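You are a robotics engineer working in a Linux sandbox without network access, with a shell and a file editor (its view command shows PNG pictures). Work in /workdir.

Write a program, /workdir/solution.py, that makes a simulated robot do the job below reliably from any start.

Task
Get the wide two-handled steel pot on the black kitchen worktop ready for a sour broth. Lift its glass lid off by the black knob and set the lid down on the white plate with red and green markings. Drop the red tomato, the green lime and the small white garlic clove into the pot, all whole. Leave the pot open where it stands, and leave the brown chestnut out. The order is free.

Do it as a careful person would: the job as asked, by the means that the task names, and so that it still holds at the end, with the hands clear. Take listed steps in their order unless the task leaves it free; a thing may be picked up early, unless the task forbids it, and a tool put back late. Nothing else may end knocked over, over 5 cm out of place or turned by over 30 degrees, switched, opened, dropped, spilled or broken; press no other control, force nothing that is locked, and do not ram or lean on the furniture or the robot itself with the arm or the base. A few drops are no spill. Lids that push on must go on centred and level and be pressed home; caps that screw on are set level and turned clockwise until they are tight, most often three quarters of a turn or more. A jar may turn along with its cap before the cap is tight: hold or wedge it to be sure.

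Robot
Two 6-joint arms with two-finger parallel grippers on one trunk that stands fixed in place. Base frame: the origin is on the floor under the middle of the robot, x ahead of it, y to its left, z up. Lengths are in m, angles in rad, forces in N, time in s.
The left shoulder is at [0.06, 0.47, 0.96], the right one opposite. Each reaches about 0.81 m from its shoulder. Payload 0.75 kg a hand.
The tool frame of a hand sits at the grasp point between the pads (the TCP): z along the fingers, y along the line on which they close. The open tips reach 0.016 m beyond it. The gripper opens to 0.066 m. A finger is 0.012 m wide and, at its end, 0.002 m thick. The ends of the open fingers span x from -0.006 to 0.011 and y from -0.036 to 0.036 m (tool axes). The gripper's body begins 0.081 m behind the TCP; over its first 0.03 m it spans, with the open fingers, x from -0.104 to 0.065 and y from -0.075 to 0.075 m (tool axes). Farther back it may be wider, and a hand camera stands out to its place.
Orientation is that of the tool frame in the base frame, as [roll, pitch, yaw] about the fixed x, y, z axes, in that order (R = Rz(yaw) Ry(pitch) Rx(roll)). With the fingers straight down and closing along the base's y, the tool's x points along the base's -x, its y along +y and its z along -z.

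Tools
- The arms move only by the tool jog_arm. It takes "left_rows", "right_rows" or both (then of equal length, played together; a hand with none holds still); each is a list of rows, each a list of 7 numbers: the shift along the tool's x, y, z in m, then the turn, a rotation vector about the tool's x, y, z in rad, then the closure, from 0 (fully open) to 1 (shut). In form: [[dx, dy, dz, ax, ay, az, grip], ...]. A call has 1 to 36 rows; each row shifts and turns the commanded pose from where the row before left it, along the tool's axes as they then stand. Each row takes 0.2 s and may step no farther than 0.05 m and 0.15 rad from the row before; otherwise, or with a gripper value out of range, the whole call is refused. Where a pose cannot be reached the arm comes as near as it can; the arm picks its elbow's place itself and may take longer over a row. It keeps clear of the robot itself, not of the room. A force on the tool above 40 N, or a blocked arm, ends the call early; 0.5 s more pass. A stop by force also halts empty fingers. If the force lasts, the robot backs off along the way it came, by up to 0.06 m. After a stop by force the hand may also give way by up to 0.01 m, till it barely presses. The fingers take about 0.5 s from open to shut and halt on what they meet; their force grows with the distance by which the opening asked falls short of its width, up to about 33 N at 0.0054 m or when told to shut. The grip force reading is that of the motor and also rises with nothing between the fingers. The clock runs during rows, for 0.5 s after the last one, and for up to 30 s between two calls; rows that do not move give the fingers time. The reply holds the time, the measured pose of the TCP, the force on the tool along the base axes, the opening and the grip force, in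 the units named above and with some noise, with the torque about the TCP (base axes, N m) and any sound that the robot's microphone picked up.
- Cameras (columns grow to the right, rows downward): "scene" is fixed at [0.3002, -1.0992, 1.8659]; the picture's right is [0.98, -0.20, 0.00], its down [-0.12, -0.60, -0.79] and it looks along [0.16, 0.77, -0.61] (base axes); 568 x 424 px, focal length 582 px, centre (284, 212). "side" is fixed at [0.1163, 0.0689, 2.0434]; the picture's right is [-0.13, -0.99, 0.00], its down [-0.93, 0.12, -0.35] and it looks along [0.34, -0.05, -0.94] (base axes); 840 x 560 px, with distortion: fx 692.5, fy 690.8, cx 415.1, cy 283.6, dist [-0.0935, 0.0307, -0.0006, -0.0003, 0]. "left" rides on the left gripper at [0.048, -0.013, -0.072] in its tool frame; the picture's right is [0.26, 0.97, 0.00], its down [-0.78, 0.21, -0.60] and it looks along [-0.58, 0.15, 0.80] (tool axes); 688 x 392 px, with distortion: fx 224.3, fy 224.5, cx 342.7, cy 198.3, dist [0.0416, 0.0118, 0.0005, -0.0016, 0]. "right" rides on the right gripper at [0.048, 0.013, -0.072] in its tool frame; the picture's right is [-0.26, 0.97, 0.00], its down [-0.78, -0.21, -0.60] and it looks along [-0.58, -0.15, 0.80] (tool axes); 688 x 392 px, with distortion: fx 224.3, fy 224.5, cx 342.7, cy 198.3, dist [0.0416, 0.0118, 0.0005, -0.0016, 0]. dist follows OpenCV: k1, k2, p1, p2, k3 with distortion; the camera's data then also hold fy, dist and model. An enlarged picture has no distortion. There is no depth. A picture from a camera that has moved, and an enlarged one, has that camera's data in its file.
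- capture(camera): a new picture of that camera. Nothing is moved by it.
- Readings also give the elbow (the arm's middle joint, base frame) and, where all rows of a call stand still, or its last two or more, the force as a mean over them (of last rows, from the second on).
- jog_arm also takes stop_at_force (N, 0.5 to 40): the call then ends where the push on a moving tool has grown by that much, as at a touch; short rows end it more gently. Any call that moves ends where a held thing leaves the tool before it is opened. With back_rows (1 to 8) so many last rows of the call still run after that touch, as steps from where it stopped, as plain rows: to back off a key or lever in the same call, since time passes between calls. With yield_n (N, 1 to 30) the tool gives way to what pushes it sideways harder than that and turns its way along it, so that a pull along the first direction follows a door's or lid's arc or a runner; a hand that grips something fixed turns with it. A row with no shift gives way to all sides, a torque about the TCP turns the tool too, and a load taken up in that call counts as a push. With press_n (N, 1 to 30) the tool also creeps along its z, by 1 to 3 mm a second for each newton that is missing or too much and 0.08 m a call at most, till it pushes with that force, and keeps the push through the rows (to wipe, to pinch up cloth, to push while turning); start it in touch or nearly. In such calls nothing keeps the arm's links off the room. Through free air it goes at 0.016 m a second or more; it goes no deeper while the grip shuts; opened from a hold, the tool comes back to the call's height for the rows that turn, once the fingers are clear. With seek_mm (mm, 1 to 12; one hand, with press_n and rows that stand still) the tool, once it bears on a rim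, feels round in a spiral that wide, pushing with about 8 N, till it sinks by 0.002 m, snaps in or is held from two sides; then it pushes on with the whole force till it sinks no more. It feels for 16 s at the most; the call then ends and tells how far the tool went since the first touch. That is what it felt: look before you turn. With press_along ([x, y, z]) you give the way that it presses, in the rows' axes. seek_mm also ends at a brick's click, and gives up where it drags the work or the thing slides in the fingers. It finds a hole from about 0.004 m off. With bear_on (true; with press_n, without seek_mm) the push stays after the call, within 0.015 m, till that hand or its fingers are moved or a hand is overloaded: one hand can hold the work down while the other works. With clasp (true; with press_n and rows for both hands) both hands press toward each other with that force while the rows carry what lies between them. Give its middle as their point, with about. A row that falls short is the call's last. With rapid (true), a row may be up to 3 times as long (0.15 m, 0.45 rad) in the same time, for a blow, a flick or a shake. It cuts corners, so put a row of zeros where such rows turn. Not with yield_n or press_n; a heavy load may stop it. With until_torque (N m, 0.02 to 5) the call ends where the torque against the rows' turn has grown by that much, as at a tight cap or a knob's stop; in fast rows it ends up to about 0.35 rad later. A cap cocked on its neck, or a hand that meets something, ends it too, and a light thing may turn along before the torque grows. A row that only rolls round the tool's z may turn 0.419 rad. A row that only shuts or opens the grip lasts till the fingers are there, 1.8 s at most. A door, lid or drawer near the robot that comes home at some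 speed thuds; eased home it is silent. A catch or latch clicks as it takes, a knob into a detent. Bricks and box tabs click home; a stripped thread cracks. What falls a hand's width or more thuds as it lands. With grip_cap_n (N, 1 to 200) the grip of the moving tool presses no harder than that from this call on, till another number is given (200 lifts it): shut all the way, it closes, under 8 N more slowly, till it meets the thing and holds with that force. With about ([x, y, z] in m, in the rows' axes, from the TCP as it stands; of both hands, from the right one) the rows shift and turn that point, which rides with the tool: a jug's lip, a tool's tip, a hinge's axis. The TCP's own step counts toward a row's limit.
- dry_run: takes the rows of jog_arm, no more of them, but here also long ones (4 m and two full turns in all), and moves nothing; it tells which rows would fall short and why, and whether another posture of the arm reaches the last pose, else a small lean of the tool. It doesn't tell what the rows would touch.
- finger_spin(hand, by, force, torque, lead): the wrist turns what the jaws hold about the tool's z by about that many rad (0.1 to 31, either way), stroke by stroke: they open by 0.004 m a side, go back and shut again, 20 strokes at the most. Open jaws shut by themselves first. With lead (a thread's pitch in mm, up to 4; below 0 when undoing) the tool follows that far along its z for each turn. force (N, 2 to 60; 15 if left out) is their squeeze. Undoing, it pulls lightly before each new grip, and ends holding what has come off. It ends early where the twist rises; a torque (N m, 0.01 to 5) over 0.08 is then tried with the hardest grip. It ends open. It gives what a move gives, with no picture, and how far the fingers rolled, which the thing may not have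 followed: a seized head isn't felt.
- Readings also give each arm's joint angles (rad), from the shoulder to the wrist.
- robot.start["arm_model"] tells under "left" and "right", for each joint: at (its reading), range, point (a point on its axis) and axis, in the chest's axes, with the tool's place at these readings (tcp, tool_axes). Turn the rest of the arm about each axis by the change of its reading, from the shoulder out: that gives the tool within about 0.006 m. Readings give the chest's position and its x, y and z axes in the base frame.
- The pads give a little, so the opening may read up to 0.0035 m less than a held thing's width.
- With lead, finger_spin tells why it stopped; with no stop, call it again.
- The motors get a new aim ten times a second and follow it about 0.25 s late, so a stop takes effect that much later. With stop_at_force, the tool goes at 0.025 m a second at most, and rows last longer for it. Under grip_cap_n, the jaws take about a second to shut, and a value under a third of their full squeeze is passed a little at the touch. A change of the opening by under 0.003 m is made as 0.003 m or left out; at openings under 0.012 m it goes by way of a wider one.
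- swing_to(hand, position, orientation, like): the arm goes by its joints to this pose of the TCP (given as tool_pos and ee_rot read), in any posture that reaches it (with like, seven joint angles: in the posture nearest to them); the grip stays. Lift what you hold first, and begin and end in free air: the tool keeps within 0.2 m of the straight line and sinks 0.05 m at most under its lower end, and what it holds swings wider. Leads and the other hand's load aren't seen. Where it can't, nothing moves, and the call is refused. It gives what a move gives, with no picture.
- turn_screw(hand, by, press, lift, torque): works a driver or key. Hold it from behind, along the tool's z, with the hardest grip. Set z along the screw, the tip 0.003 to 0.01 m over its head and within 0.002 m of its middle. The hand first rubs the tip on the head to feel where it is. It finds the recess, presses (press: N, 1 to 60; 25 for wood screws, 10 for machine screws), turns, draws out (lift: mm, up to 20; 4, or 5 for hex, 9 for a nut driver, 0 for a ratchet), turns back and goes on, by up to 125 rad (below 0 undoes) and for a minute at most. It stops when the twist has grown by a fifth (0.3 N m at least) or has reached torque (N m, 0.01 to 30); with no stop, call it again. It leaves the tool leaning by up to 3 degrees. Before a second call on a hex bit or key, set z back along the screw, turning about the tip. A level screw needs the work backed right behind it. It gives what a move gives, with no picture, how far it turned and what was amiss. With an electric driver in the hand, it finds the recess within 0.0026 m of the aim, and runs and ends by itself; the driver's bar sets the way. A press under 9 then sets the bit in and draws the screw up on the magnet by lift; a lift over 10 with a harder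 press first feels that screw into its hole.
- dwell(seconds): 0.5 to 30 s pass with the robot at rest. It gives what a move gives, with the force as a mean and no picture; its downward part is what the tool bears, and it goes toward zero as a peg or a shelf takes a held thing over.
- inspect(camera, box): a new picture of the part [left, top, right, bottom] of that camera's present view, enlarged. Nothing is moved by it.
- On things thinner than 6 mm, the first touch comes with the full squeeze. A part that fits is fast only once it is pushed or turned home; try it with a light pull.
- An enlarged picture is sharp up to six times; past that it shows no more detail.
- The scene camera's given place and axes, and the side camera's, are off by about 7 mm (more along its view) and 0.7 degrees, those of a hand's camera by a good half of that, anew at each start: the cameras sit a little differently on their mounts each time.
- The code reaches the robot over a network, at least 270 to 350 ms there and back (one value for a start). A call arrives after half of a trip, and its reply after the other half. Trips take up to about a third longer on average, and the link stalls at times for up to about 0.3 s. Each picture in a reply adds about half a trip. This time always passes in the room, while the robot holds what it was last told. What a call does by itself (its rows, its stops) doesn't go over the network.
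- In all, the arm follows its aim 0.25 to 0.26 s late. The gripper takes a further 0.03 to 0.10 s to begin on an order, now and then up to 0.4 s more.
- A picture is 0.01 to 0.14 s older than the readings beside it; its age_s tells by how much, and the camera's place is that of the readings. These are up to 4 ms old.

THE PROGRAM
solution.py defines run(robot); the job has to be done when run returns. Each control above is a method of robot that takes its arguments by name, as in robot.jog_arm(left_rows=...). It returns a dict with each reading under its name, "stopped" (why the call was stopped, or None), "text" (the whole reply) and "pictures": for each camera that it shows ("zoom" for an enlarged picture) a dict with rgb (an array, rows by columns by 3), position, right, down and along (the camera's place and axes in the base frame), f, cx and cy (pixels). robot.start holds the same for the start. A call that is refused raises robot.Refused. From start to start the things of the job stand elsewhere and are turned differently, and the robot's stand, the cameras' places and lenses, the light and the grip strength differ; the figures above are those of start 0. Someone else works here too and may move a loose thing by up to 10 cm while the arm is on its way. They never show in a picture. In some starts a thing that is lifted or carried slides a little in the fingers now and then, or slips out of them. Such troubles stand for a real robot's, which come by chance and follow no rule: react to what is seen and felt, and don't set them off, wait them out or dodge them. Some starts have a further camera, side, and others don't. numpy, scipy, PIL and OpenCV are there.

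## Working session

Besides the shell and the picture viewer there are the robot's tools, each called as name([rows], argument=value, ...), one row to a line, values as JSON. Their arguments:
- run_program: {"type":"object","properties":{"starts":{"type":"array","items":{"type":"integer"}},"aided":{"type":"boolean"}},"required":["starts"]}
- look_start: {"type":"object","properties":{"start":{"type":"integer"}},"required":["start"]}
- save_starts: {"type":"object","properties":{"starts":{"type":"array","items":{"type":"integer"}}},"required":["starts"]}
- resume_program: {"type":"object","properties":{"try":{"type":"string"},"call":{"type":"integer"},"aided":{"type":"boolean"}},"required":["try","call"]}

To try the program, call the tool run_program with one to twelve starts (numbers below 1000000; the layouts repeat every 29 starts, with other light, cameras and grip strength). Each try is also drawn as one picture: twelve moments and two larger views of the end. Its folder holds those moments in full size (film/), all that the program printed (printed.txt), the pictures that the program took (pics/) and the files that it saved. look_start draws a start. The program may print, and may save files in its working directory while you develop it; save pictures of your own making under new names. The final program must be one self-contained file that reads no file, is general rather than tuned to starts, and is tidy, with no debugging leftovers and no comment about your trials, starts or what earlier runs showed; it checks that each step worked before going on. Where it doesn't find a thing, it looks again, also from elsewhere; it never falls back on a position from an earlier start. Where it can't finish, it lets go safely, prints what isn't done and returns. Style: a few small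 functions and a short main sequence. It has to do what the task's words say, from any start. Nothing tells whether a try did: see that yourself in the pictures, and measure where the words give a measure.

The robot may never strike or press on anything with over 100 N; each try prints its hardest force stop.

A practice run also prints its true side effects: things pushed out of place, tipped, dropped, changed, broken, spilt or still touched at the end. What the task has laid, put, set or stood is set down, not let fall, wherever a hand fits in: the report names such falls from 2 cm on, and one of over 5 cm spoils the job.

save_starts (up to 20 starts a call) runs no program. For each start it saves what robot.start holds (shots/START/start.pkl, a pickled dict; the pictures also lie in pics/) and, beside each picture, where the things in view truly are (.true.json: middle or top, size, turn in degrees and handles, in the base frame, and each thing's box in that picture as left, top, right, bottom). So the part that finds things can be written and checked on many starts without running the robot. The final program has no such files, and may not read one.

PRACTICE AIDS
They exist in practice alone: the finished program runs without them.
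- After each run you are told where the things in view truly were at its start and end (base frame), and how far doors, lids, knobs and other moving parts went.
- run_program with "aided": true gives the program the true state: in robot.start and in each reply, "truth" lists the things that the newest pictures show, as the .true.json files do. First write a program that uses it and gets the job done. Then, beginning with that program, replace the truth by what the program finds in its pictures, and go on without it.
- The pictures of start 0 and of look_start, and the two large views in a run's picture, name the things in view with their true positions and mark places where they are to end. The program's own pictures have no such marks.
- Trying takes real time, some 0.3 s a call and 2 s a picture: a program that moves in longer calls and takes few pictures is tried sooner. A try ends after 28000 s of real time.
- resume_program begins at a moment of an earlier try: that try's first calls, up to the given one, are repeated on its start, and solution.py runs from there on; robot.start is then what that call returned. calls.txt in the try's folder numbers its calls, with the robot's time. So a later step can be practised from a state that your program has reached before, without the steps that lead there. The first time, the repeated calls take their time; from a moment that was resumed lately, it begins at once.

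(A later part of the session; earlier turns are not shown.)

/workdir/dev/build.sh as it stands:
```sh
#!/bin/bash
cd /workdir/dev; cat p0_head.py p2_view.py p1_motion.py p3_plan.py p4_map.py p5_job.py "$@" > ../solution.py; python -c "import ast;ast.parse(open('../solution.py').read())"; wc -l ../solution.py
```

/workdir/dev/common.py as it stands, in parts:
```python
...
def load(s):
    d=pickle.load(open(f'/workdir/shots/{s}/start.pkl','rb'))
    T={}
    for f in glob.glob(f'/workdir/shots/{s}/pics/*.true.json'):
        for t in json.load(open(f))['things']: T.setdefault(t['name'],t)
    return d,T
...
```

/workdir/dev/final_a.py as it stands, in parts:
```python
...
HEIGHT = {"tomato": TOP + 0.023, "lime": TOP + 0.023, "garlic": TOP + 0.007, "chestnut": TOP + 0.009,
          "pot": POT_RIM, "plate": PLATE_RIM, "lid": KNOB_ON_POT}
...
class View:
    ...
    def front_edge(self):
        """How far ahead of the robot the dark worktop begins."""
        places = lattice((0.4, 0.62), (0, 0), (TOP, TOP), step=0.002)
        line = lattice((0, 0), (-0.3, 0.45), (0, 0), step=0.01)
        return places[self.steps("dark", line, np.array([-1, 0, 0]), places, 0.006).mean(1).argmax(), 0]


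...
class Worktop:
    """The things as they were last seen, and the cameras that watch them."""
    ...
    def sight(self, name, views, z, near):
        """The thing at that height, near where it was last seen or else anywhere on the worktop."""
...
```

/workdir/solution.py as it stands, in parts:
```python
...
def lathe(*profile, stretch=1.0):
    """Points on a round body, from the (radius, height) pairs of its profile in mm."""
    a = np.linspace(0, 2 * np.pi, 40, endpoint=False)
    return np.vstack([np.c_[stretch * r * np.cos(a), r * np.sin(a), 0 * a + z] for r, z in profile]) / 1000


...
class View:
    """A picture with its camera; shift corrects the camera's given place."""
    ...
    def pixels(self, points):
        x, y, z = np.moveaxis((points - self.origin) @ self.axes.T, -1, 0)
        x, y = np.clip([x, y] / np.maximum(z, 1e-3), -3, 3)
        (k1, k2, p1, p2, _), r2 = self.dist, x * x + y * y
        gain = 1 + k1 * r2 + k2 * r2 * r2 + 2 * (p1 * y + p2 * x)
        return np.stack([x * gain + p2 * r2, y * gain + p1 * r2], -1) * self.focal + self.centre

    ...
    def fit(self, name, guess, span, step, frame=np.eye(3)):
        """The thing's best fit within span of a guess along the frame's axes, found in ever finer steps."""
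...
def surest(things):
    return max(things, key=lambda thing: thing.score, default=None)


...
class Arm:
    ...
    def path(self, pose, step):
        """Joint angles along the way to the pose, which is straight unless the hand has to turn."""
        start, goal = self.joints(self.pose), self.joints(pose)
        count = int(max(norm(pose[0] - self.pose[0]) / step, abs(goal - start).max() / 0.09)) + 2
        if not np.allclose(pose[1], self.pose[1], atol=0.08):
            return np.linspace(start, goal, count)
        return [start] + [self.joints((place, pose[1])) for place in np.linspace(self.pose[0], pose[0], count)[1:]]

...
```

run_program(starts=[10017,10018,10019,10020,10021,10022,10023,10024,10025,10026,10027,10028])

```text
start 10017: the program ran to its end; ended at 315 s after 124 calls; force stops 0; side effects: none; picture: runs/030_start10017/film.png
truly, at the start (base frame, m): steel pot lid middle [0.585, -0.16, 1.028], turned -90.0 degrees; breakfast plate middle [0.59, -0.37, 0.931], turned -90.0 degrees; tomato middle [0.557, 0.091, 0.944], turned 127.0 degrees; steel pot middle [0.585, -0.16, 0.962], turned 0.0 degrees; lime middle [0.611, 0.211, 0.943], turned -101.0 degrees; garlic clove middle [0.63, 0.312, 0.931], turned 95.0 degrees; dishwasher program dial middle [0.5, 0.459, 0.812], turned to 0.0 degrees (shut 0.0, open 240.0); dishwasher power button middle [0.509, 0.522, 0.806], slid to -0.0 (shut 0.0, open 0.002)
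truly, at the end (base frame, m): steel pot lid middle [0.595, -0.372, 0.966], turned -90.0 degrees; breakfast plate middle [0.59, -0.371, 0.931], turned -89.0 degrees; tomato middle [0.585, -0.167, 0.948], turned 108.0 degrees; steel pot middle [0.585, -0.16, 0.962], turned 0.0 degrees; lime middle [0.53, -0.16, 0.946], turned -95.0 degrees; garlic clove middle [0.564, -0.128, 0.934], turned 73.0 degrees; dishwasher program dial middle [0.5, 0.459, 0.812], turned to 0.0 degrees (shut 0.0, open 240.0)
truly, parts that move: dishwasher program dial turns from 0 (shut) to 240 (open) degrees: 0 at the start, 0 to 0 on the way, 0 at the end; dishwasher power button slides from 0 (shut) to 2 (open) mm: -0 at the start, -0 to -0 on the way, -0 at the end; kitchen top drawer slides from 0 (shut) to 410 (open) mm: 0 at the start, 0 to 0 on the way, 0 at the end; dishwasher start button slides from 0 (shut) to 2 (open) mm: -0 at the start, -0 to -0 on the way, -0 at the end; kettle switch turns from 0 (shut) to 14 (open) degrees: 0 at the start, 0 to 0 on the way, 0 at the end

start 10018: the program ran to its end; ended at 458 s after 205 calls; force stops 0; side effects: none; picture: runs/030_start10018/film.png
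truly, at the start (base frame, m): steel pot lid middle [0.636, -0.075, 1.028], turned -80.0 degrees; breakfast plate middle [0.602, -0.31, 0.931], turned 1.0 degrees; tomato middle [0.608, 0.128, 0.944], turned -6.0 degrees; steel pot middle [0.636, -0.075, 0.962], turned 10.0 degrees; lime middle [0.577, 0.234, 0.943], turned 28.0 degrees; garlic clove middle [0.614, 0.413, 0.931], turned -138.0 degrees; dishwasher program dial middle [0.5, 0.459, 0.812], turned to 0.0 degrees (shut 0.0, open 240.0); dishwasher power button middle [0.509, 0.522, 0.806], slid to -0.0 (shut 0.0, open 0.002)
truly, at the end (base frame, m): steel pot lid middle [0.598, -0.309, 0.966], turned -79.0 degrees; breakfast plate middle [0.602, -0.31, 0.931], turned 1.0 degrees; tomato middle [0.678, -0.105, 0.948], turned 114.0 degrees; steel pot middle [0.636, -0.075, 0.962], turned 10.0 degrees; lime middle [0.653, -0.028, 0.947], turned -5.0 degrees; garlic clove middle [0.588, -0.035, 0.931], turned -83.0 degrees; dishwasher program dial middle [0.5, 0.459, 0.812], turned to 0.0 degrees (shut 0.0, open 240.0)
truly, parts that move: dishwasher program dial turns from 0 (shut) to 240 (open) degrees: 0 at the start, 0 to 0 on the way, 0 at the end; dishwasher power button slides from 0 (shut) to 2 (open) mm: -0 at the start, -0 to -0 on the way, -0 at the end; kitchen top drawer slides from 0 (shut) to 410 (open) mm: 0 at the start, 0 to 0 on the way, 0 at the end; kettle switch turns from 0 (shut) to 14 (open) degrees: 0 at the start, 0 to 0 on the way, 0 at the end; gas hob front left knob turns from 0 (shut) to 160 (open) degrees: 0 at the start, 0 to 0 on the way, 0 at the end; gas hob back left knob turns from 0 (shut) to 160 (open) degrees: 0 at the start, 0 to 0 on the way, 0 at the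 end
Trouble: there is no way to the plate for the lid
Trouble: there is no way to the plate for the lid
Trouble: there is no way to the plate for the lid

start 10019: the program ran to its end; ended at 415 s after 154 calls; force stops 0; side effects: none; picture: runs/030_start10019/film.png
truly, at the start (base frame, m): steel pot lid middle [0.637, -0.166, 1.028], turned 88.0 degrees; breakfast plate middle [0.576, -0.408, 0.931], turned -80.0 degrees; tomato middle [0.538, -0.005, 0.944], turned -7.0 degrees; steel pot middle [0.637, -0.166, 0.962], turned 178.0 degrees; lime middle [0.588, 0.077, 0.943], turned -21.0 degrees; garlic clove middle [0.582, 0.407, 0.931], turned -138.0 degrees; gas hob front left knob middle [0.605, 0.625, 0.94], turned to 0.0 degrees (shut 0.0, open 160.0)
truly, at the end (base frame, m): steel pot lid middle [0.576, -0.408, 0.966], turned 87.0 degrees; breakfast plate middle [0.576, -0.408, 0.931], turned -80.0 degrees; tomato middle [0.627, -0.177, 0.948], turned -6.0 degrees; steel pot middle [0.637, -0.166, 0.962], turned 178.0 degrees; lime middle [0.591, -0.215, 0.948], turned -39.0 degrees; garlic clove middle [0.619, -0.114, 0.931], turned 179.0 degrees; gas hob front left knob middle [0.605, 0.625, 0.94], turned to 0.0 degrees (shut 0.0, open 160.0)
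truly, parts that move: gas hob front left knob turns from 0 (shut) to 160 (open) degrees: 0 at the start, 0 to 0 on the way, 0 at the end; dishwasher program dial turns from 0 (shut) to 240 (open) degrees: 0 at the start, 0 to 0 on the way, 0 at the end; oven temperature dial turns from 0 (shut) to 260 (open) degrees: 0 at the start, 0 to 0 on the way, 0 at the end; kitchen top drawer slides from 0 (shut) to 410 (open) mm: 0 at the start, 0 to 0 on the way, 0 at the end; kettle switch turns from 0 (shut) to 14 (open) degrees: 0 at the start, 0 to 0 on the way, 0 at the end; gas hob back left knob turns from 0 (shut) to 160 (open) degrees: 0 at the start, 0 to 0 on the way, 0 at the end; gas hob back right knob turns from 0 (shut) to 160 (open) degrees: 0 at the start, 0 to 0 on the way, 0 at the end; gas hob front right knob turns from 0 (shut) to 160 (open) degrees: 0 at the start, 0 to 0 on the way, 0 at the end
Trouble: the lime is not where it was seen

start 10020: the program ran to its end; ended at 397 s after 152 calls; force stops 0; side effects: none; picture: runs/030_start10020/film.png
truly, at the start (base frame, m): steel pot lid middle [0.662, -0.104, 1.028], turned 85.0 degrees; breakfast plate middle [0.607, -0.326, 0.931], turned -178.0 degrees; tomato middle [0.511, 0.098, 0.944], turned -110.0 degrees; steel pot middle [0.662, -0.104, 0.962], turned 175.0 degrees; lime middle [0.629, 0.16, 0.943], turned -180.0 degrees; garlic clove middle [0.512, 0.372, 0.931], turned -86.0 degrees; dishwasher power button middle [0.509, 0.422, 0.806], slid to -0.0 (shut 0.0, open 0.002); dishwasher program dial middle [0.5, 0.359, 0.812], turned to 0.0 degrees (shut 0.0, open 240.0)
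truly, at the end (base frame, m): steel pot lid middle [0.608, -0.326, 0.966], turned 84.0 degrees; breakfast plate middle [0.607, -0.326, 0.931], turned -178.0 degrees; tomato middle [0.602, -0.129, 0.953], turned -99.0 degrees; steel pot middle [0.662, -0.104, 0.962], turned 175.0 degrees; lime middle [0.665, -0.041, 0.946], turned 132.0 degrees; garlic clove middle [0.636, -0.102, 0.931], turned -136.0 degrees; dishwasher power button middle [0.509, 0.422, 0.806], slid to -0.0 (shut 0.0, open 0.002); dishwasher program dial middle [0.5, 0.359, 0.812], turned to 0.0 degrees (shut 0.0, open 240.0); gas hob front left knob middle [0.605, 0.725, 0.94], turned to 0.0 degrees (shut 0.0, open 160.0)
truly, parts that move: dishwasher power button slides from 0 (shut) to 2 (open) mm: -0 at the start, -0 to -0 on the way, -0 at the end; dishwasher program dial turns from 0 (shut) to 240 (open) degrees: 0 at the start, 0 to 0 on the way, 0 at the end; gas hob front left knob turns from 0 (shut) to 160 (open) degrees: 0 at the start, 0 to 0 on the way, 0 at the end; kitchen top drawer slides from 0 (shut) to 410 (open) mm: 0 at the start, 0 to 0 on the way, 0 at the end; kettle switch turns from 0 (shut) to 14 (open) degrees: 0 at the start, 0 to 0 on the way, 0 at the end; gas hob back left knob turns from 0 (shut) to 160 (open) degrees: 0 at the start, 0 to 0 on the way, 0 at the end

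start 10021: the program ran to its end; ended at 296 s after 115 calls; force stops 0; side effects: none; picture: runs/030_start10021/film.png
truly, at the start (base frame, m): steel pot lid middle [0.585, -0.028, 1.028], turned -90.0 degrees; breakfast plate middle [0.599, -0.296, 0.931], turned -45.0 degrees; tomato middle [0.549, 0.166, 0.944], turned -146.0 degrees; steel pot middle [0.585, -0.028, 0.962], turned 0.0 degrees; lime middle [0.56, 0.322, 0.943], turned -90.0 degrees; garlic clove middle [0.644, 0.36, 0.931], turned -15.0 degrees
truly, at the end (base frame, m): steel pot lid middle [0.6, -0.301, 0.966], turned -91.0 degrees; breakfast plate middle [0.599, -0.296, 0.931], turned -45.0 degrees; tomato middle [0.573, -0.026, 0.948], turned -157.0 degrees; steel pot middle [0.585, -0.028, 0.962], turned 0.0 degrees; lime middle [0.629, 0.018, 0.948], turned -40.0 degrees; garlic clove middle [0.536, -0.073, 0.931], turned -3.0 degrees; dishwasher program dial middle [0.5, 0.459, 0.812], turned to 0.0 degrees (shut 0.0, open 240.0)
truly, parts that move: dishwasher program dial turns from 0 (shut) to 240 (open) degrees: 0 at the start, 0 to 0 on the way, 0 at the end; kitchen top drawer slides from 0 (shut) to 410 (open) mm: 0 at the start, 0 to 0 on the way, 0 at the end; kettle switch turns from 0 (shut) to 14 (open) degrees: 0 at the start, 0 to 0 on the way, 0 at the end; gas hob front left knob turns from 0 (shut) to 160 (open) degrees: 0 at the start, 0 to 0 on the way, 0 at the end; gas hob back left knob turns from 0 (shut) to 160 (open) degrees: 0 at the start, 0 to 0 on the way, 0 at the end
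Trouble: the garlic is not where it was seen

start 10022: the program ran to its end; ended at 430 s after 158 calls; force stops 0; side effects: none; picture: runs/030_start10022/film.png
truly, at the start (base frame, m): steel pot lid middle [0.686, -0.144, 1.028], turned -99.0 degrees; breakfast plate middle [0.615, -0.419, 0.931], turned -85.0 degrees; tomato middle [0.57, 0.105, 0.944], turned 70.0 degrees; steel pot middle [0.686, -0.144, 0.962], turned -9.0 degrees; lime middle [0.56, 0.19, 0.943], turned -90.0 degrees; garlic clove middle [0.606, 0.301, 0.931], turned 131.0 degrees; dishwasher power button middle [0.509, 0.422, 0.806], slid to -0.0 (shut 0.0, open 0.002); dishwasher program dial middle [0.5, 0.359, 0.812], turned to 0.0 degrees (shut 0.0, open 240.0)
truly, at the end (base frame, m): steel pot lid middle [0.617, -0.422, 0.966], turned -98.0 degrees; breakfast plate middle [0.615, -0.419, 0.931], turned -85.0 degrees; tomato middle [0.666, -0.157, 0.948], turned 59.0 degrees; steel pot middle [0.686, -0.144, 0.962], turned -9.0 degrees; lime middle [0.689, -0.077, 0.946], turned -2.0 degrees; garlic clove middle [0.633, -0.179, 0.931], turned 121.0 degrees; dishwasher program dial middle [0.5, 0.359, 0.812], turned to 0.0 degrees (shut 0.0, open 240.0); gas hob front left knob middle [0.605, 0.725, 0.94], turned to 0.0 degrees (shut 0.0, open 160.0)
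truly, parts that move: dishwasher power button slides from 0 (shut) to 2 (open) mm: -0 at the start, -0 to -0 on the way, -0 at the end; dishwasher program dial turns from 0 (shut) to 240 (open) degrees: 0 at the start, 0 to 0 on the way, 0 at the end; gas hob front left knob turns from 0 (shut) to 160 (open) degrees: 0 at the start, 0 to 0 on the way, 0 at the end; kitchen top drawer slides from 0 (shut) to 410 (open) mm: 0 at the start, 0 to 0 on the way, 0 at the end; kettle switch turns from 0 (shut) to 14 (open) degrees: 0 at the start, 0 to 0 on the way, 0 at the end; gas hob back left knob turns from 0 (shut) to 160 (open) degrees: 0 at the start, 0 to 0 on the way, 0 at the end
Trouble: the tomato is not where it was seen

start 10023: the program ran to its end; ended at 318 s after 126 calls; force stops 3, the hardest at 40 N; side effects: none; picture: runs/030_start10023/film.png
truly, at the start (base frame, m): steel pot lid middle [0.602, 0.041, 1.028], turned 96.0 degrees; breakfast plate middle [0.619, -0.28, 0.931], turned -154.0 degrees; tomato middle [0.525, 0.217, 0.944], turned 145.0 degrees; steel pot middle [0.602, 0.041, 0.962], turned -174.0 degrees; lime middle [0.62, 0.271, 0.943], turned 157.0 degrees; garlic clove middle [0.608, 0.372, 0.931], turned -28.0 degrees; dishwasher start button middle [0.509, 0.177, 0.806], slid to -0.0 (shut 0.0, open 0.002)
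truly, at the end (base frame, m): steel pot lid middle [0.624, -0.278, 0.966], turned 94.0 degrees; breakfast plate middle [0.619, -0.28, 0.931], turned -155.0 degrees; tomato middle [0.595, 0.019, 0.951], turned 130.0 degrees; steel pot middle [0.587, 0.026, 0.962], turned -174.0 degrees; lime middle [0.532, 0.035, 0.947], turned 79.0 degrees; garlic clove middle [0.548, -0.01, 0.931], turned -11.0 degrees
truly, parts that move: dishwasher start button slides from 0 (shut) to 2 (open) mm: -0 at the start, -0 to -0 on the way, -0 at the end; kettle switch turns from 0 (shut) to 14 (open) degrees: 0 at the start, 0 to 0 on the way, 0 at the end; kitchen top drawer slides from 0 (shut) to 410 (open) mm: 0 at the start, 0 to 0 on the way, 0 at the end; gas hob front left knob turns from 0 (shut) to 160 (open) degrees: 0 at the start, 0 to 0 on the way, 0 at the end
Trouble: the lid is not where it was seen
Trouble: the garlic is not where it was seen

start 10024: the program ran to its end; ended at 292 s after 116 calls; force stops 0; side effects: none; picture: runs/030_start10024/film.png
truly, at the start (base frame, m): steel pot lid middle [0.602, 0.02, 1.028], turned 115.0 degrees; breakfast plate middle [0.578, -0.272, 0.931], turned -15.0 degrees; tomato middle [0.577, 0.227, 0.944], turned 164.0 degrees; steel pot middle [0.602, 0.02, 0.962], turned -155.0 degrees; lime middle [0.56, 0.33, 0.943], turned -90.0 degrees; garlic clove middle [0.645, 0.462, 0.931], turned -160.0 degrees; dishwasher start button middle [0.509, 0.177, 0.806], slid to -0.0 (shut 0.0, open 0.002)
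truly, at the end (base frame, m): steel pot lid middle [0.576, -0.258, 0.966], turned 115.0 degrees; breakfast plate middle [0.578, -0.27, 0.931], turned -13.0 degrees; tomato middle [0.654, 0.027, 0.952], turned 173.0 degrees; steel pot middle [0.602, 0.02, 0.962], turned -155.0 degrees; lime middle [0.579, 0.024, 0.947], turned -50.0 degrees; garlic clove middle [0.595, 0.081, 0.931], turned 151.0 degrees
truly, parts that move: dishwasher start button slides from 0 (shut) to 2 (open) mm: -0 at the start, -0 to -0 on the way, -0 at the end; dishwasher program dial turns from 0 (shut) to 240 (open) degrees: 0 at the start, 0 to 0 on the way, 0 at the end; dishwasher power button slides from 0 (shut) to 2 (open) mm: -0 at the start, -0 to -0 on the way, -0 at the end; kettle switch turns from 0 (shut) to 14 (open) degrees: 0 at the start, 0 to 0 on the way, 0 at the end; gas hob front left knob turns from 0 (shut) to 160 (open) degrees: 0 at the start, 0 to 0 on the way, 0 at the end; gas hob back left knob turns from 0 (shut) to 160 (open) degrees: 0 at the start, 0 to 0 on the way, 0 at the end; gas hob back right knob turns from 0 (shut) to 160 (open) degrees: 0 at the start, 0 to 0 on the way, 0 at the end
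Trouble: the tomato is not where it was seen

start 10025: the program ran to its end; ended at 242 s after 102 calls; force stops 0; side effects: none; picture: runs/030_start10025/film.png
truly, at the start (base frame, m): steel pot lid middle [0.585, -0.134, 1.028], turned -90.0 degrees; breakfast plate middle [0.59, -0.344, 0.931], turned -90.0 degrees; tomato middle [0.585, 0.083, 0.944], turned -177.0 degrees; steel pot middle [0.585, -0.134, 0.962], turned 0.0 degrees; lime middle [0.633, 0.156, 0.943], turned -92.0 degrees; garlic clove middle [0.518, 0.272, 0.931], turned -165.0 degrees; dishwasher program dial middle [0.5, 0.459, 0.812], turned to 0.0 degrees (shut 0.0, open 240.0); dishwasher power button middle [0.509, 0.522, 0.806], slid to -0.0 (shut 0.0, open 0.002)
truly, at the end (base frame, m): steel pot lid middle [0.592, -0.344, 0.966], turned -90.0 degrees; breakfast plate middle [0.59, -0.344, 0.931], turned -90.0 degrees; tomato middle [0.592, -0.135, 0.952], turned -173.0 degrees; steel pot middle [0.585, -0.134, 0.962], turned 0.0 degrees; lime middle [0.526, -0.109, 0.946], turned -107.0 degrees; garlic clove middle [0.554, -0.148, 0.935], turned 152.0 degrees; dishwasher program dial middle [0.5, 0.459, 0.812], turned to 0.0 degrees (shut 0.0, open 240.0); dishwasher power button middle [0.509, 0.522, 0.806], slid to -0.0 (shut 0.0, open 0.002)
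truly, parts that move: dishwasher program dial turns from 0 (shut) to 240 (open) degrees: 0 at the start, 0 to 0 on the way, 0 at the end; dishwasher power button slides from 0 (shut) to 2 (open) mm: -0 at the start, -0 to -0 on the way, -0 at the end; kitchen top drawer slides from 0 (shut) to 410 (open) mm: 0 at the start, 0 to 0 on the way, 0 at the end; dishwasher start button slides from 0 (shut) to 2 (open) mm: -0 at the start, -0 to -0 on the way, -0 at the end; kettle switch turns from 0 (shut) to 14 (open) degrees: 0 at the start, 0 to 0 on the way, 0 at the end

start 10026: the program ran to its end; ended at 259 s after 103 calls; force stops 2, the hardest at 40 N; side effects: none; picture: runs/030_start10026/film.png
truly, at the start (base frame, m): steel pot lid middle [0.585, -0.139, 1.028], turned -90.0 degrees; breakfast plate middle [0.618, -0.405, 0.931], turned -93.0 degrees; tomato middle [0.583, 0.061, 0.944], turned 127.0 degrees; steel pot middle [0.585, -0.139, 0.962], turned 0.0 degrees; lime middle [0.587, 0.178, 0.943], turned 39.0 degrees; garlic clove middle [0.599, 0.352, 0.931], turned 179.0 degrees; dishwasher power button middle [0.509, 0.421, 0.806], slid to -0.0 (shut 0.0, open 0.002); dishwasher program dial middle [0.5, 0.359, 0.812], turned to 0.0 degrees (shut 0.0, open 240.0)
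truly, at the end (base frame, m): steel pot lid middle [0.621, -0.415, 0.966], turned -92.0 degrees; breakfast plate middle [0.618, -0.405, 0.931], turned -92.0 degrees; tomato middle [0.53, -0.117, 0.952], turned 49.0 degrees; steel pot middle [0.585, -0.139, 0.962], turned 0.0 degrees; lime middle [0.592, -0.11, 0.947], turned -41.0 degrees; garlic clove middle [0.551, -0.066, 0.931], turned 112.0 degrees; dishwasher program dial middle [0.5, 0.359, 0.812], turned to 0.0 degrees (shut 0.0, open 240.0); gas hob front left knob middle [0.605, 0.725, 0.94], turned to 0.0 degrees (shut 0.0, open 160.0)
truly, parts that move: dishwasher power button slides from 0 (shut) to 2 (open) mm: -0 at the start, -0 to -0 on the way, -0 at the end; dishwasher program dial turns from 0 (shut) to 240 (open) degrees: 0 at the start, 0 to 0 on the way, 0 at the end; gas hob front left knob turns from 0 (shut) to 160 (open) degrees: 0 at the start, 0 to 0 on the way, 0 at the end; kitchen top drawer slides from 0 (shut) to 410 (open) mm: 0 at the start, 0 to 0 on the way, 0 at the end; kettle switch turns from 0 (shut) to 14 (open) degrees: 0 at the start, 0 to 0 on the way, 0 at the end; gas hob back left knob turns from 0 (shut) to 160 (open) degrees: 0 at the start, 0 to 0 on the way, 0 at the end; gas hob back right knob turns from 0 (shut) to 160 (open) degrees: 0 at the start, 0 to 0 on the way, 0 at the end

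start 10027: the program ran to its end; ended at 459 s after 162 calls; force stops 2, the hardest at 40 N; side effects: none; picture: runs/030_start10027/film.png
truly, at the start (base frame, m): steel pot lid middle [0.585, -0.214, 1.028], turned -90.0 degrees; breakfast plate middle [0.605, -0.479, 0.931], turned -57.0 degrees; tomato middle [0.641, -0.039, 0.944], turned -96.0 degrees; steel pot middle [0.585, -0.214, 0.962], turned 0.0 degrees; lime middle [0.551, 0.033, 0.943], turned 141.0 degrees; garlic clove middle [0.62, 0.32, 0.931], turned -61.0 degrees; gas hob front left knob middle [0.605, 0.625, 0.94], turned to 0.0 degrees (shut 0.0, open 160.0)
truly, at the end (base frame, m): steel pot lid middle [0.607, -0.473, 0.966], turned -89.0 degrees; breakfast plate middle [0.605, -0.479, 0.931], turned -57.0 degrees; tomato middle [0.576, -0.164, 0.952], turned -17.0 degrees; steel pot middle [0.585, -0.214, 0.962], turned 0.0 degrees; lime middle [0.574, -0.224, 0.947], turned 133.0 degrees; garlic clove middle [0.597, -0.199, 0.934], turned -84.0 degrees; gas hob front left knob middle [0.605, 0.625, 0.94], turned to 0.0 degrees (shut 0.0, open 160.0)
truly, parts that move: gas hob front left knob turns from 0 (shut) to 160 (open) degrees: 0 at the start, 0 to 0 on the way, 0 at the end; dishwasher power button slides from 0 (shut) to 2 (open) mm: -0 at the start, -0 to -0 on the way, -0 at the end; dishwasher program dial turns from 0 (shut) to 240 (open) degrees: 0 at the start, 0 to 0 on the way, 0 at the end; oven temperature dial turns from 0 (shut) to 260 (open) degrees: 0 at the start, 0 to 0 on the way, 0 at the end; kitchen top drawer slides from 0 (shut) to 410 (open) mm: 0 at the start, 0 to 0 on the way, 0 at the end; kettle switch turns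 from 0 (shut) to 14 (open) degrees: 0 at the start, 0 to 0 on the way, 0 at the end; gas hob back left knob turns from 0 (shut) to 160 (open) degrees: 0 at the start, 0 to 0 on the way, 0 at the end; gas hob back right knob turns from 0 (shut) to 160 (open) degrees: 0 at the start, 0 to 0 on the way, 0 at the end
Trouble: the garlic is not where it was seen

start 10028: the program ran to its end; ended at 362 s after 132 calls; force stops 0; side effects: none; picture: runs/030_start10028/film.png
truly, at the start (base frame, m): steel pot lid middle [0.585, -0.073, 1.028], turned -90.0 degrees; breakfast plate middle [0.602, -0.298, 0.931], turned 1.0 degrees; tomato middle [0.663, 0.107, 0.944], turned 36.0 degrees; steel pot middle [0.585, -0.073, 0.962], turned 0.0 degrees; lime middle [0.562, 0.184, 0.943], turned -142.0 degrees; garlic clove middle [0.53, 0.334, 0.931], turned -165.0 degrees
truly, at the end (base frame, m): steel pot lid middle [0.607, -0.296, 0.966], turned -90.0 degrees; breakfast plate middle [0.602, -0.298, 0.931], turned 1.0 degrees; tomato middle [0.602, -0.117, 0.952], turned 50.0 degrees; steel pot middle [0.585, -0.073, 0.962], turned 0.0 degrees; lime middle [0.581, -0.063, 0.947], turned 143.0 degrees; garlic clove middle [0.535, -0.092, 0.931], turned 37.0 degrees
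truly, parts that move: kitchen top drawer slides from 0 (shut) to 410 (open) mm: 0 at the start, 0 to 0 on the way, 0 at the end; dishwasher program dial turns from 0 (shut) to 240 (open) degrees: 0 at the start, 0 to 0 on the way, 0 at the end; kettle switch turns from 0 (shut) to 14 (open) degrees: 0 at the start, 0 to 0 on the way, 0 at the end; dishwasher power button slides from 0 (shut) to 2 (open) mm: -0 at the start, -0 to -0 on the way, -0 at the end; dishwasher start button slides from 0 (shut) to 2 (open) mm: -0 at the start, -0 to -0 on the way, -0 at the end
Trouble: the tomato is not where it was seen
Trouble: the lime is not where it was seen
Trouble: the garlic is not where it was seen
```

```bash
cd /workdir/runs; ls 030_start10018; sed -n 1,110p 030_start10018/calls.txt | cut -c1-170
```

```text
calls.txt
film
film.png
pics
printed.txt
solution.py
1 3.3 s jog_arm
2 3.7 s capture
3 13.5 s jog_arm
4 13.8 s capture
5 17.4 s capture
6 18.0 s capture
7 20.5 s capture
8 21.1 s capture
9 35.7 s jog_arm
10 37.2 s jog_arm
11 37.6 s capture
12 38.3 s capture
13 42.7 s capture
14 45.8 s jog_arm
15 46.1 s capture
16 48.0 s jog_arm
17 48.4 s capture
18 50.6 s jog_arm
19 52.6 s jog_arm
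20 54.3 s jog_arm
21 56.0 s jog_arm
22 59.8 s jog_arm
23 60.1 s capture
24 60.8 s capture
25 62.7 s jog_arm
26 63.1 s capture
27 63.8 s capture
28 65.5 s jog_arm
29 65.8 s capture
30 66.4 s capture
31 69.9 s jog_arm
32 71.0 s jog_arm
33 72.2 s jog_arm
34 74.3 s jog_arm
35 76.1 s jog_arm
36 77.6 s jog_arm
37 78.9 s jog_arm
38 83.0 s jog_arm
39 83.4 s capture
40 84.0 s capture
41 99.9 s jog_arm
42 101.4 s jog_arm
43 101.7 s capture
44 102.3 s capture
45 106.8 s capture
46 109.9 s jog_arm
47 110.3 s capture
48 112.4 s jog_arm
49 112.8 s capture
50 114.9 s jog_arm
51 116.8 s jog_arm
52 118.5 s jog_arm
53 120.2 s jog_arm
54 123.9 s jog_arm
55 124.2 s capture
56 125.0 s capture
57 126.9 s jog_arm
58 127.2 s capture
59 127.8 s capture
60 129.6 s jog_arm
61 129.9 s capture
62 130.5 s capture
63 134.1 s jog_arm
64 135.2 s jog_arm
65 136.2 s jog_arm
66 138.5 s jog_arm
67 140.4 s jog_arm
68 141.9 s jog_arm
69 143.2 s jog_arm
70 147.4 s jog_arm
71 147.7 s capture
72 148.3 s capture
73 162.8 s jog_arm
74 164.2 s jog_arm
75 164.6 s capture
76 165.3 s capture
77 170.5 s capture
78 173.6 s jog_arm
79 174.0 s capture
80 175.9 s jog_arm
81 176.3 s capture
82 178.6 s jog_arm
83 180.5 s jog_arm
84 182.1 s jog_arm
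85 183.8 s jog_arm
86 187.4 s jog_arm
87 187.8 s capture
88 188.5 s capture
89 190.4 s jog_arm
90 190.7 s capture
91 191.4 s capture
92 193.2 s jog_arm
93 193.6 s capture
94 194.2 s capture
95 197.7 s jog_arm
96 198.8 s jog_arm
97 199.8 s jog_arm
98 200.9 s jog_arm
99 203.2 s jog_arm
100 205.1 s jog_arm
101 206.5 s jog_arm
102 207.8 s jog_arm
103 211.8 s jog_arm
104 212.2 s capture
105 212.8 s capture
106 228.0 s jog_arm
107 229.4 s jog_arm
108 229.8 s capture
109 230.5 s capture
110 235.7 s capture
```

```bash
cd /workdir/runs; for s in 10023 10026 10027; do echo == $s; grep -n -i -B2 -A1 "stop\|force" 030_start$s/calls.txt | cut -c1-220; done
```

```text
== 10023
== 10026
== 10027
```

View /workdir/runs/030_start10018/film.png

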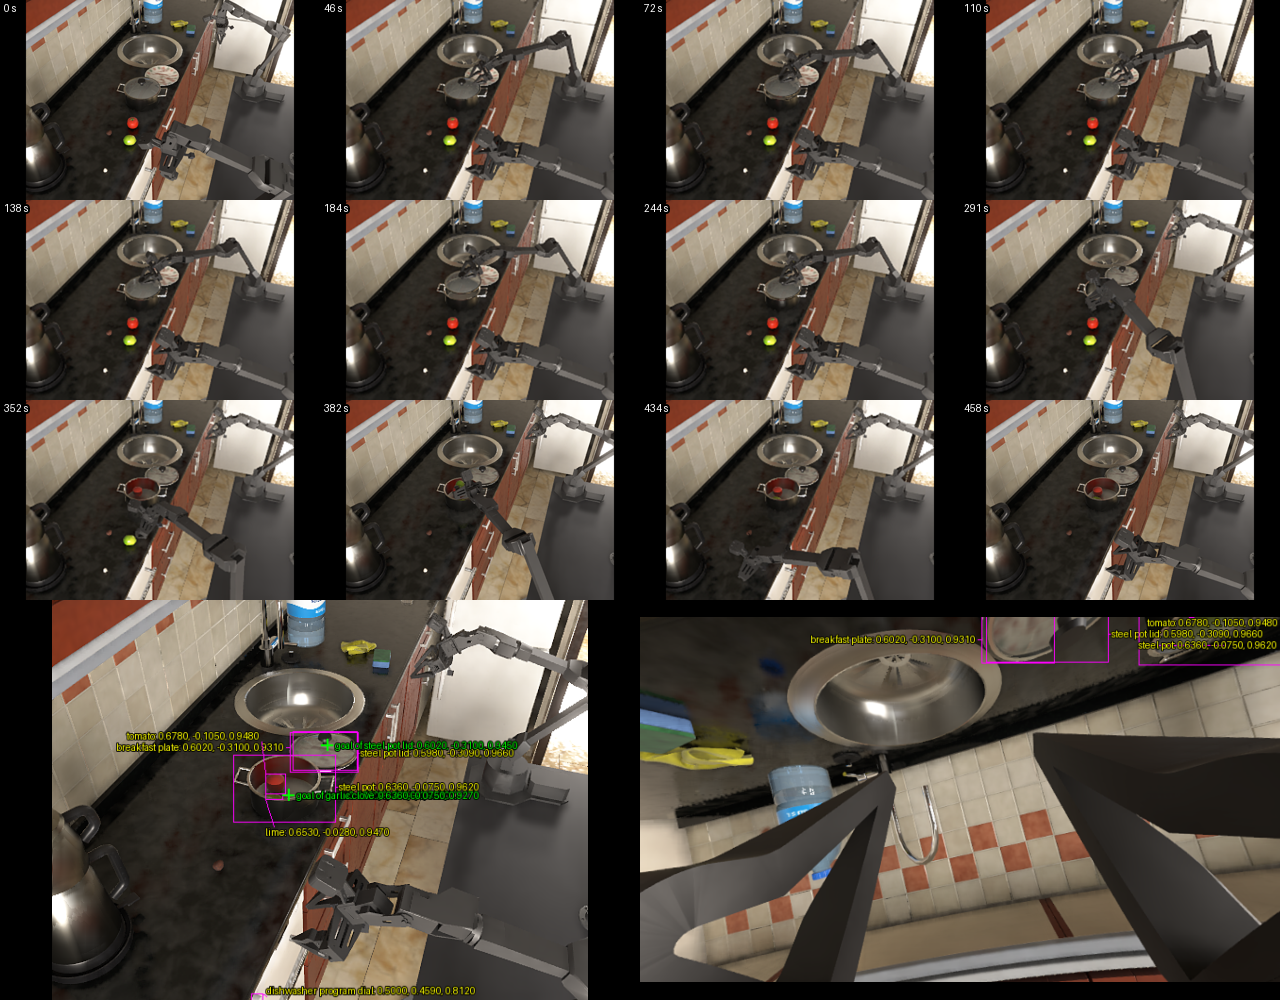

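```bash
cd /workdir/runs/030_start10018; ls pics | head -60; cat pics/$(ls pics | grep json | sed -n 12p) | head -c 900; cat /workdir/dev/trk.py | head -60
```

```text
000_left.json
000_left.png
000_right.json
000_right.png
000_scene.json
000_scene.png
000_side.json
000_side.png
002_left.json
002_left.png
005_right.json
005_right.png
006_side.json
006_side.png
007_scene.json
007_scene.png
008_side.json
008_side.png
009_scene.json
009_scene.png
013_side.json
013_side.png
014_scene.json
014_scene.png
015_right.json
015_right.png
018_right.json
018_right.png
020_right.json
020_right.png
028_side.json
028_side.png
029_scene.json
029_scene.png
031_side.json
031_side.png
032_scene.json
032_scene.png
034_side.json
034_side.png
035_scene.json
035_scene.png
047_side.json
047_side.png
048_scene.json
048_scene.png
052_side.json
052_side.png
053_scene.json
053_scene.png
054_right.json
054_right.png
057_right.json
057_right.png
059_right.json
059_right.png
067_side.json
067_side.png
068_scene.json
068_scene.png
{"position": [0.1814, 0.9871, 1.9302], "right": [-0.9458, -0.3246, 0.0], "down": [-0.2156, 0.6282, -0.7476], "along": [0.2427, -0.7071, -0.6641], "f": 582.5, "cx": 284.0, "cy": 212.0, "age_s": 0.088}import pickle,sys,numpy as np
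# when did things truly move
for run in sys.argv[1:]:
    L=pickle.load(open(f'/workdir/runs/{run}/log.pkl','rb')); last={}
    for e in L:
        for t in e.get('truth') or []:
            c=np.array(t['centre']); n=t['name']
            if n in last and np.linalg.norm(c-last[n][1])>0.0025 and n.split()[0] not in ('gas','dishwasher','oven'):
                print(run,'calls %d-%d'%(last[n][0],e['n']),n,(1000*(c-last[n][1])).round(),'->',c.round(3),'yaw',t.get('yaw'))
            last[n]=(e['n'],c)
```

```bash
cd /workdir/dev; cat > t_plate.py <<'E'
import sys,json,numpy as np,cv2
from PIL import Image
sys.path.insert(0,'/workdir'); import importlib.util
spec=importlib.util.spec_from_file_location('S','/workdir/solution.py'); S=importlib.util.module_from_spec(spec); spec.loader.exec_module(S)
run='/workdir/runs/030_start10018/pics/'
def pic(n):
    d=json.load(open(run+n+'.json')); d['rgb']=np.array(Image.open(run+n+'.png').convert('RGB')); 
    if 'dist' in d: d['dist']=np.array(d['dist'])
    return d
ims=[]
for n in ['008_side','009_scene','013_side','014_scene','028_side','029_scene','031_side','032_scene','034_side','035_scene']:
    p=pic(n); v=S.View(p)
    f=[v.fit('plate',np.array([0.602,y,S.PLATE_RIM]),(0.155,0.075,0),0.008) for y in (-0.31,-0.41,-0.21)]
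    b=S.surest(f); print(n,b.place.round(3),round(b.score,3))
    im=p['rgb'].copy()
    for q in v.pixels(b.place+S.lathe((102,0))): cv2.circle(im,tuple(int(c) for c in q),1,(0,255,0),-1)
    c=v.pixels(np.array([0.602,-0.31,0.94])).astype(int)
    ims.append(cv2.resize(im[max(0,c[1]-110):c[1]+110,c[0]-130:c[0]+130],(390,330)))
Image.fromarray(np.vstack([np.hstack(ims[2::2]),np.hstack(ims[3::2])])).save('/tmp/pl.png')
E
python3 t_plate.py
```

```text
008_side [ 0.6   -0.306  0.942] 0.577
009_scene [ 0.605 -0.279  0.942] 0.495
013_side [ 0.603 -0.309  0.942] 0.555
014_scene [ 0.609 -0.279  0.942] 0.441
028_side [ 0.598 -0.303  0.942] 0.394
029_scene [ 0.604 -0.278  0.942] 0.439
031_side [ 0.599 -0.304  0.942] 0.413
032_scene [ 0.607 -0.285  0.942] 0.379
034_side [ 0.598 -0.302  0.942] 0.398
035_scene [ 0.606 -0.277  0.942] 0.427
```

View /tmp/pl.png

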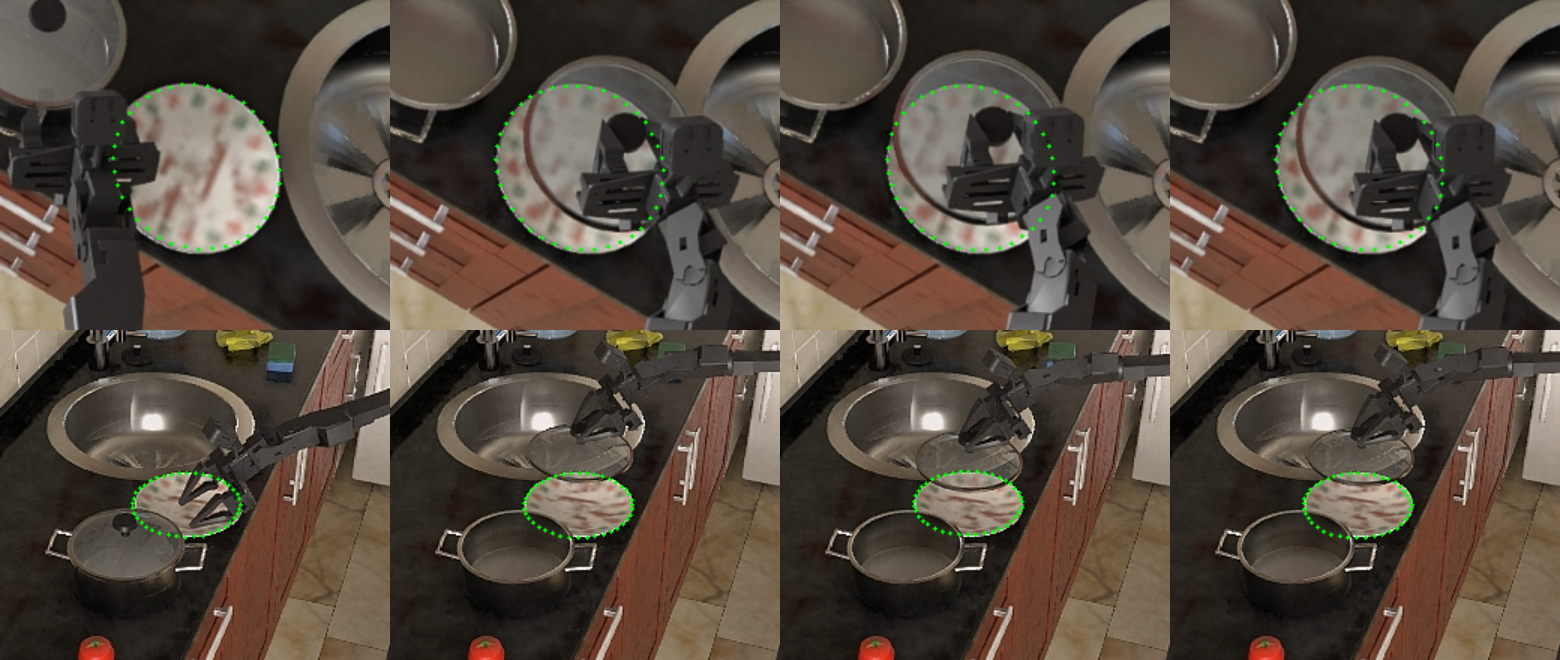

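```bash
cd /workdir/dev; cat >> t_plate.py <<'E'
class R: start={'pictures':{'side':0,'scene':0}}
top=S.Worktop(R,None)
vs=[S.View(pic('006_side')),S.View(pic('007_scene'))]
top.front=vs[0].front_edge(); print('front',top.front)
for v in vs:
    print(top.sight('lid',[v],S.KNOB_ON_POT,False), v.fit('lid',np.array([0.636,-0.075,S.KNOB_ON_POT]),(0.155,0.075,0),0.005))
    for n in ('plate','tomato','lime','garlic'):
        t=top.sight(n,[v],S.HEIGHT[n],False); print(n, t and (t.place.round(3), round(t.score,2)))
E
python3 t_plate.py | tail -22
```

```text
032_scene [ 0.607 -0.285  0.942] 0.379
034_side [ 0.598 -0.302  0.942] 0.398
035_scene [ 0.606 -0.277  0.942] 0.427
front 0.48
Thing(place=array([ 0.635    , -0.0703125,  1.052    ]), axes=array([[1., 0., 0.],
       [0., 1., 0.],
       [0., 0., 1.]]), score=np.float64(0.5917905569076538)) Thing(place=array([ 0.63475  , -0.0703125,  1.052    ]), axes=array([[1., 0., 0.],
       [0., 1., 0.],
       [0., 0., 1.]]), score=np.float64(0.5917650461196899))
plate (array([ 0.6  , -0.306,  0.942]), np.float64(0.57))
tomato (array([0.605, 0.136, 0.943]), np.float64(0.57))
lime (array([0.574, 0.243, 0.943]), np.float64(0.59))
garlic (array([0.61 , 0.424, 0.927]), np.float64(0.66))
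Thing(place=array([ 0.643125, -0.0625  ,  1.052   ]), axes=array([[1., 0., 0.],
       [0., 1., 0.],
       [0., 0., 1.]]), score=np.float64(0.46261948347091675)) Thing(place=array([ 0.642875 , -0.0621875,  1.052    ]), axes=array([[1., 0., 0.],
       [0., 1., 0.],
       [0., 0., 1.]]), score=np.float64(0.46290215849876404))
plate (array([ 0.605, -0.278,  0.942]), np.float64(0.49))
tomato (array([0.617, 0.139, 0.943]), np.float64(0.63))
lime (array([0.585, 0.247, 0.943]), np.float64(0.7))
garlic (array([0.622, 0.422, 0.927]), np.float64(0.73))
```

```bash
cd /workdir/dev; cat rec.py; cat t_first.py; ./build.sh rec.py
```

```text
import pickle, traceback, sys
NAMES = dict(tomato='tomato', lime='lime', garlic='garlic clove', pot='steel pot', plate='breakfast plate', lid='steel pot lid', chestnut='chestnut')
class Rec:
    def __init__(s, robot, drop_side=False):
        s._r, s.start, s.Refused, s.n, s.log, s.tag, s.truth = robot, robot.start, robot.Refused, 0, [], None, {}
        if drop_side:
            s.start = dict(robot.start); s.start['pictures'] = {k: v for k, v in robot.start['pictures'].items() if k != 'side'}
        s.notes = open('notes.txt', 'w')
        s._keep('start', {}, robot.start)
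    def note(s, *a):
        print('[%d]' % s.n, *a, file=s.notes, flush=True)
    def _keep(s, name, k, r):
        for t in r.get('truth', []) or []: s.truth[t['name']] = t
        e = {a: b for a, b in r.items() if a not in ('pictures',)}
        e['pictures'] = {c: {a: b for a, b in p.items() if a != 'rgb'} for c, p in r.get('pictures', {}).items()}
        f, stack = sys._getframe(2), []
        while f: stack.append(f.f_code.co_name); f = f.f_back
        e.update(n=s.n, call=name, args={a: b for a, b in k.items() if 'rows' not in a}, tag=s.tag, stack=stack[:7])
        s.log.append(e)
        if r.get('stopped'): print('[call %d stopped: %s]' % (s.n, r['stopped'][:90])); s.note('STOP', r['stopped'])
        extra = [l for l in r['text'].split('\n') if not l.startswith(('left_', 'right_', 'time_s', 'chest', 'taken')) and 'joints allow' not in l and 'of its own' not in l and 'stops so far' not in l]
        if extra: s.note('says:', ' | '.join(extra))
    def __getattr__(s, name):
        def call(**k):
            r = getattr(s._r, name)(**k); s.n += 1; s._keep(name, k, r); return r
        return call

def mm(v): return (1000 * np.asarray(v)).round(1).tolist()
def true_place(R, name):
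    t = R.truth.get(NAMES[name])
    if t is None: return None
    return np.array(t['centre']) * LEVEL + (t['centre'][2] + {'lid': 0.024, 'tomato': -0.001, 'garlic': -0.004, 'pot': 0.043, 'plate': 0.011}.get(name, 0)) * UP

def instrument(R):
    g = globals()
    move, update, fit, grip = Arm.move, Worktop.update, View.fit_close, Arm.set_grip
    def move2(self, pose, *a, **k):
        try: move(self, pose, *a, **k)
        finally: R.note('  move', self.side[0], sys._getframe(1).f_code.co_name, pose[0].round(3).tolist(), 'err', mm(self.pose[0] - pose[0]), 'bend %.2f' % self.joints(self.pose)[2], 'sag', (1000*self.sag).round().astype(int).tolist(), 'w %.4f' % self.width)
    def update2(self, name, views, *a):
        R.last = None; r = update(self, name, views, *a); t = R.last; p = true_place(R, name)
        R.note('  see', name, 'NONE' if t is None else (t.place.round(3).tolist(), round(float(t.score), 2), '' if p is None else mm(t.place - p)), 'in pot' if name in self.in_pot else '')
        return r
    def fit2(self, name, *a, **k):
        t = fit(self, name, *a, **k)
        if sys._getframe(1).f_code.co_name in ('look', 'look_lid'):
            p = true_place(R, {'clove': 'garlic', 'knob': 'lid', 'dome': 'lid'}.get(name, name))
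            R.note('LOOK', name, t.place.round(3).tolist(), 'score %.2f' % t.score, 'range %.3f' % norm(t.place - self.origin), 'from guess', mm(t.place - a[0]), '' if p is None else ('from truth', mm(t.place - p)))
        return t
    def grip2(self, c, **k):
        grip(self, c, **k); R.note('GRIP', self.side, c, 'w %.4f' % self.width, self.pose[0].round(3).tolist())
    Arm.move, Worktop.update, View.fit_close, Arm.set_grip = move2, update2, fit2, grip2
    shift = g['camera_shift']
    def shift2(*a):
        s = shift(*a); R.note('camera shift', mm(s)); return s
    g['camera_shift'] = shift2
    next0 = g['choose']
    def next2(top, tries):
        import time; t0 = time.process_time(); p = next0(top, tries)
        if p.arm:
            words = ('STEP', p.arm.side, p.name, 'goal', None if p.goal is None else p.goal.round(3).tolist(), 'tilt %.0f' % np.degrees(np.arccos(-p.grasp[1][2, 2])), 'bend %.2f' % p.arm.joints(p.grasp)[2], 'room %.3f' % room_at(p.arm, p.name, p.grasp, top.things), 'front %.3f' % top.front, 'cpu %.1f' % (time.process_time() - t0))
            R.note(*words); R.steps.append(p.name[:2] + p.arm.side[0].upper())
        return p
    g['choose'] = next2; R.steps = []
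    sight0 = Worktop.sight
    def sight2(self, *a):
        R.last = sight0(self, *a); return R.last
    Worktop.sight = sight2
    look0 = g['look']
    def look2(top, arm, name, place, *a, **k):
        R.tag = (arm.side, name, place.copy(), arm.camera_shift.copy(), arm.pose, arm.offset.copy())
        try: return look0(top, arm, name, place, *a, **k)
        finally: R.tag = None; R.note('   offset', mm(arm.offset))
    g['look'] = look2

real_run = run
def run(robot):
    R = Rec(robot, drop_side=DROP_SIDE(robot)); instrument(R); hook(R)
    try: real_run(R)
    except Exception: print(traceback.format_exc())
    print(' '.join(R.steps), 'calls', R.n, 'pictures', sum(len(e['pictures']) for e in R.log), 'time', [e['time_s'] for e in R.log if 'time_s' in e][-1], 'side' if 'side' in R.start['pictures'] else 'no side')
    pickle.dump(R.log, open('log.pkl', 'wb'))
def DROP_SIDE(robot): return False
def hook(R): pass
import re,glob,sys,numpy as np,ast
from collections import defaultdict
rows=defaultdict(list)
for f in sorted(sum([glob.glob(f'/workdir/runs/{p}_*/notes.txt') for p in sys.argv[1:]],[])):
    L=open(f).read().split('\n'); step=None
    for i,l in enumerate(L):
        m=re.search(r'STEP (\w+) (\w+)',l)
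        if m: step=m.groups(); tot=[]; 
        m=re.search(r"LOOK (\w+) (\[.*?\]) score ([\d.-]+).*from guess (\[.*?\])",l)
        if m: tot.append(np.array(ast.literal_eval(m.group(4))))
        if 'GRIP' in l and tot:
            rows[step[1]].append((round(float(np.linalg.norm(tot[0][:2]))),round(float(np.linalg.norm(sum(tot)[:2]))),f.split('/')[-2],i)); tot=[]
for k in rows:
    a=np.array([r[0] for r in rows[k]]); print(k,len(a),'first look: median',np.median(a),'90%',np.percentile(a,90),sorted(rows[k],reverse=True)[:7])
837 ../solution.py
```

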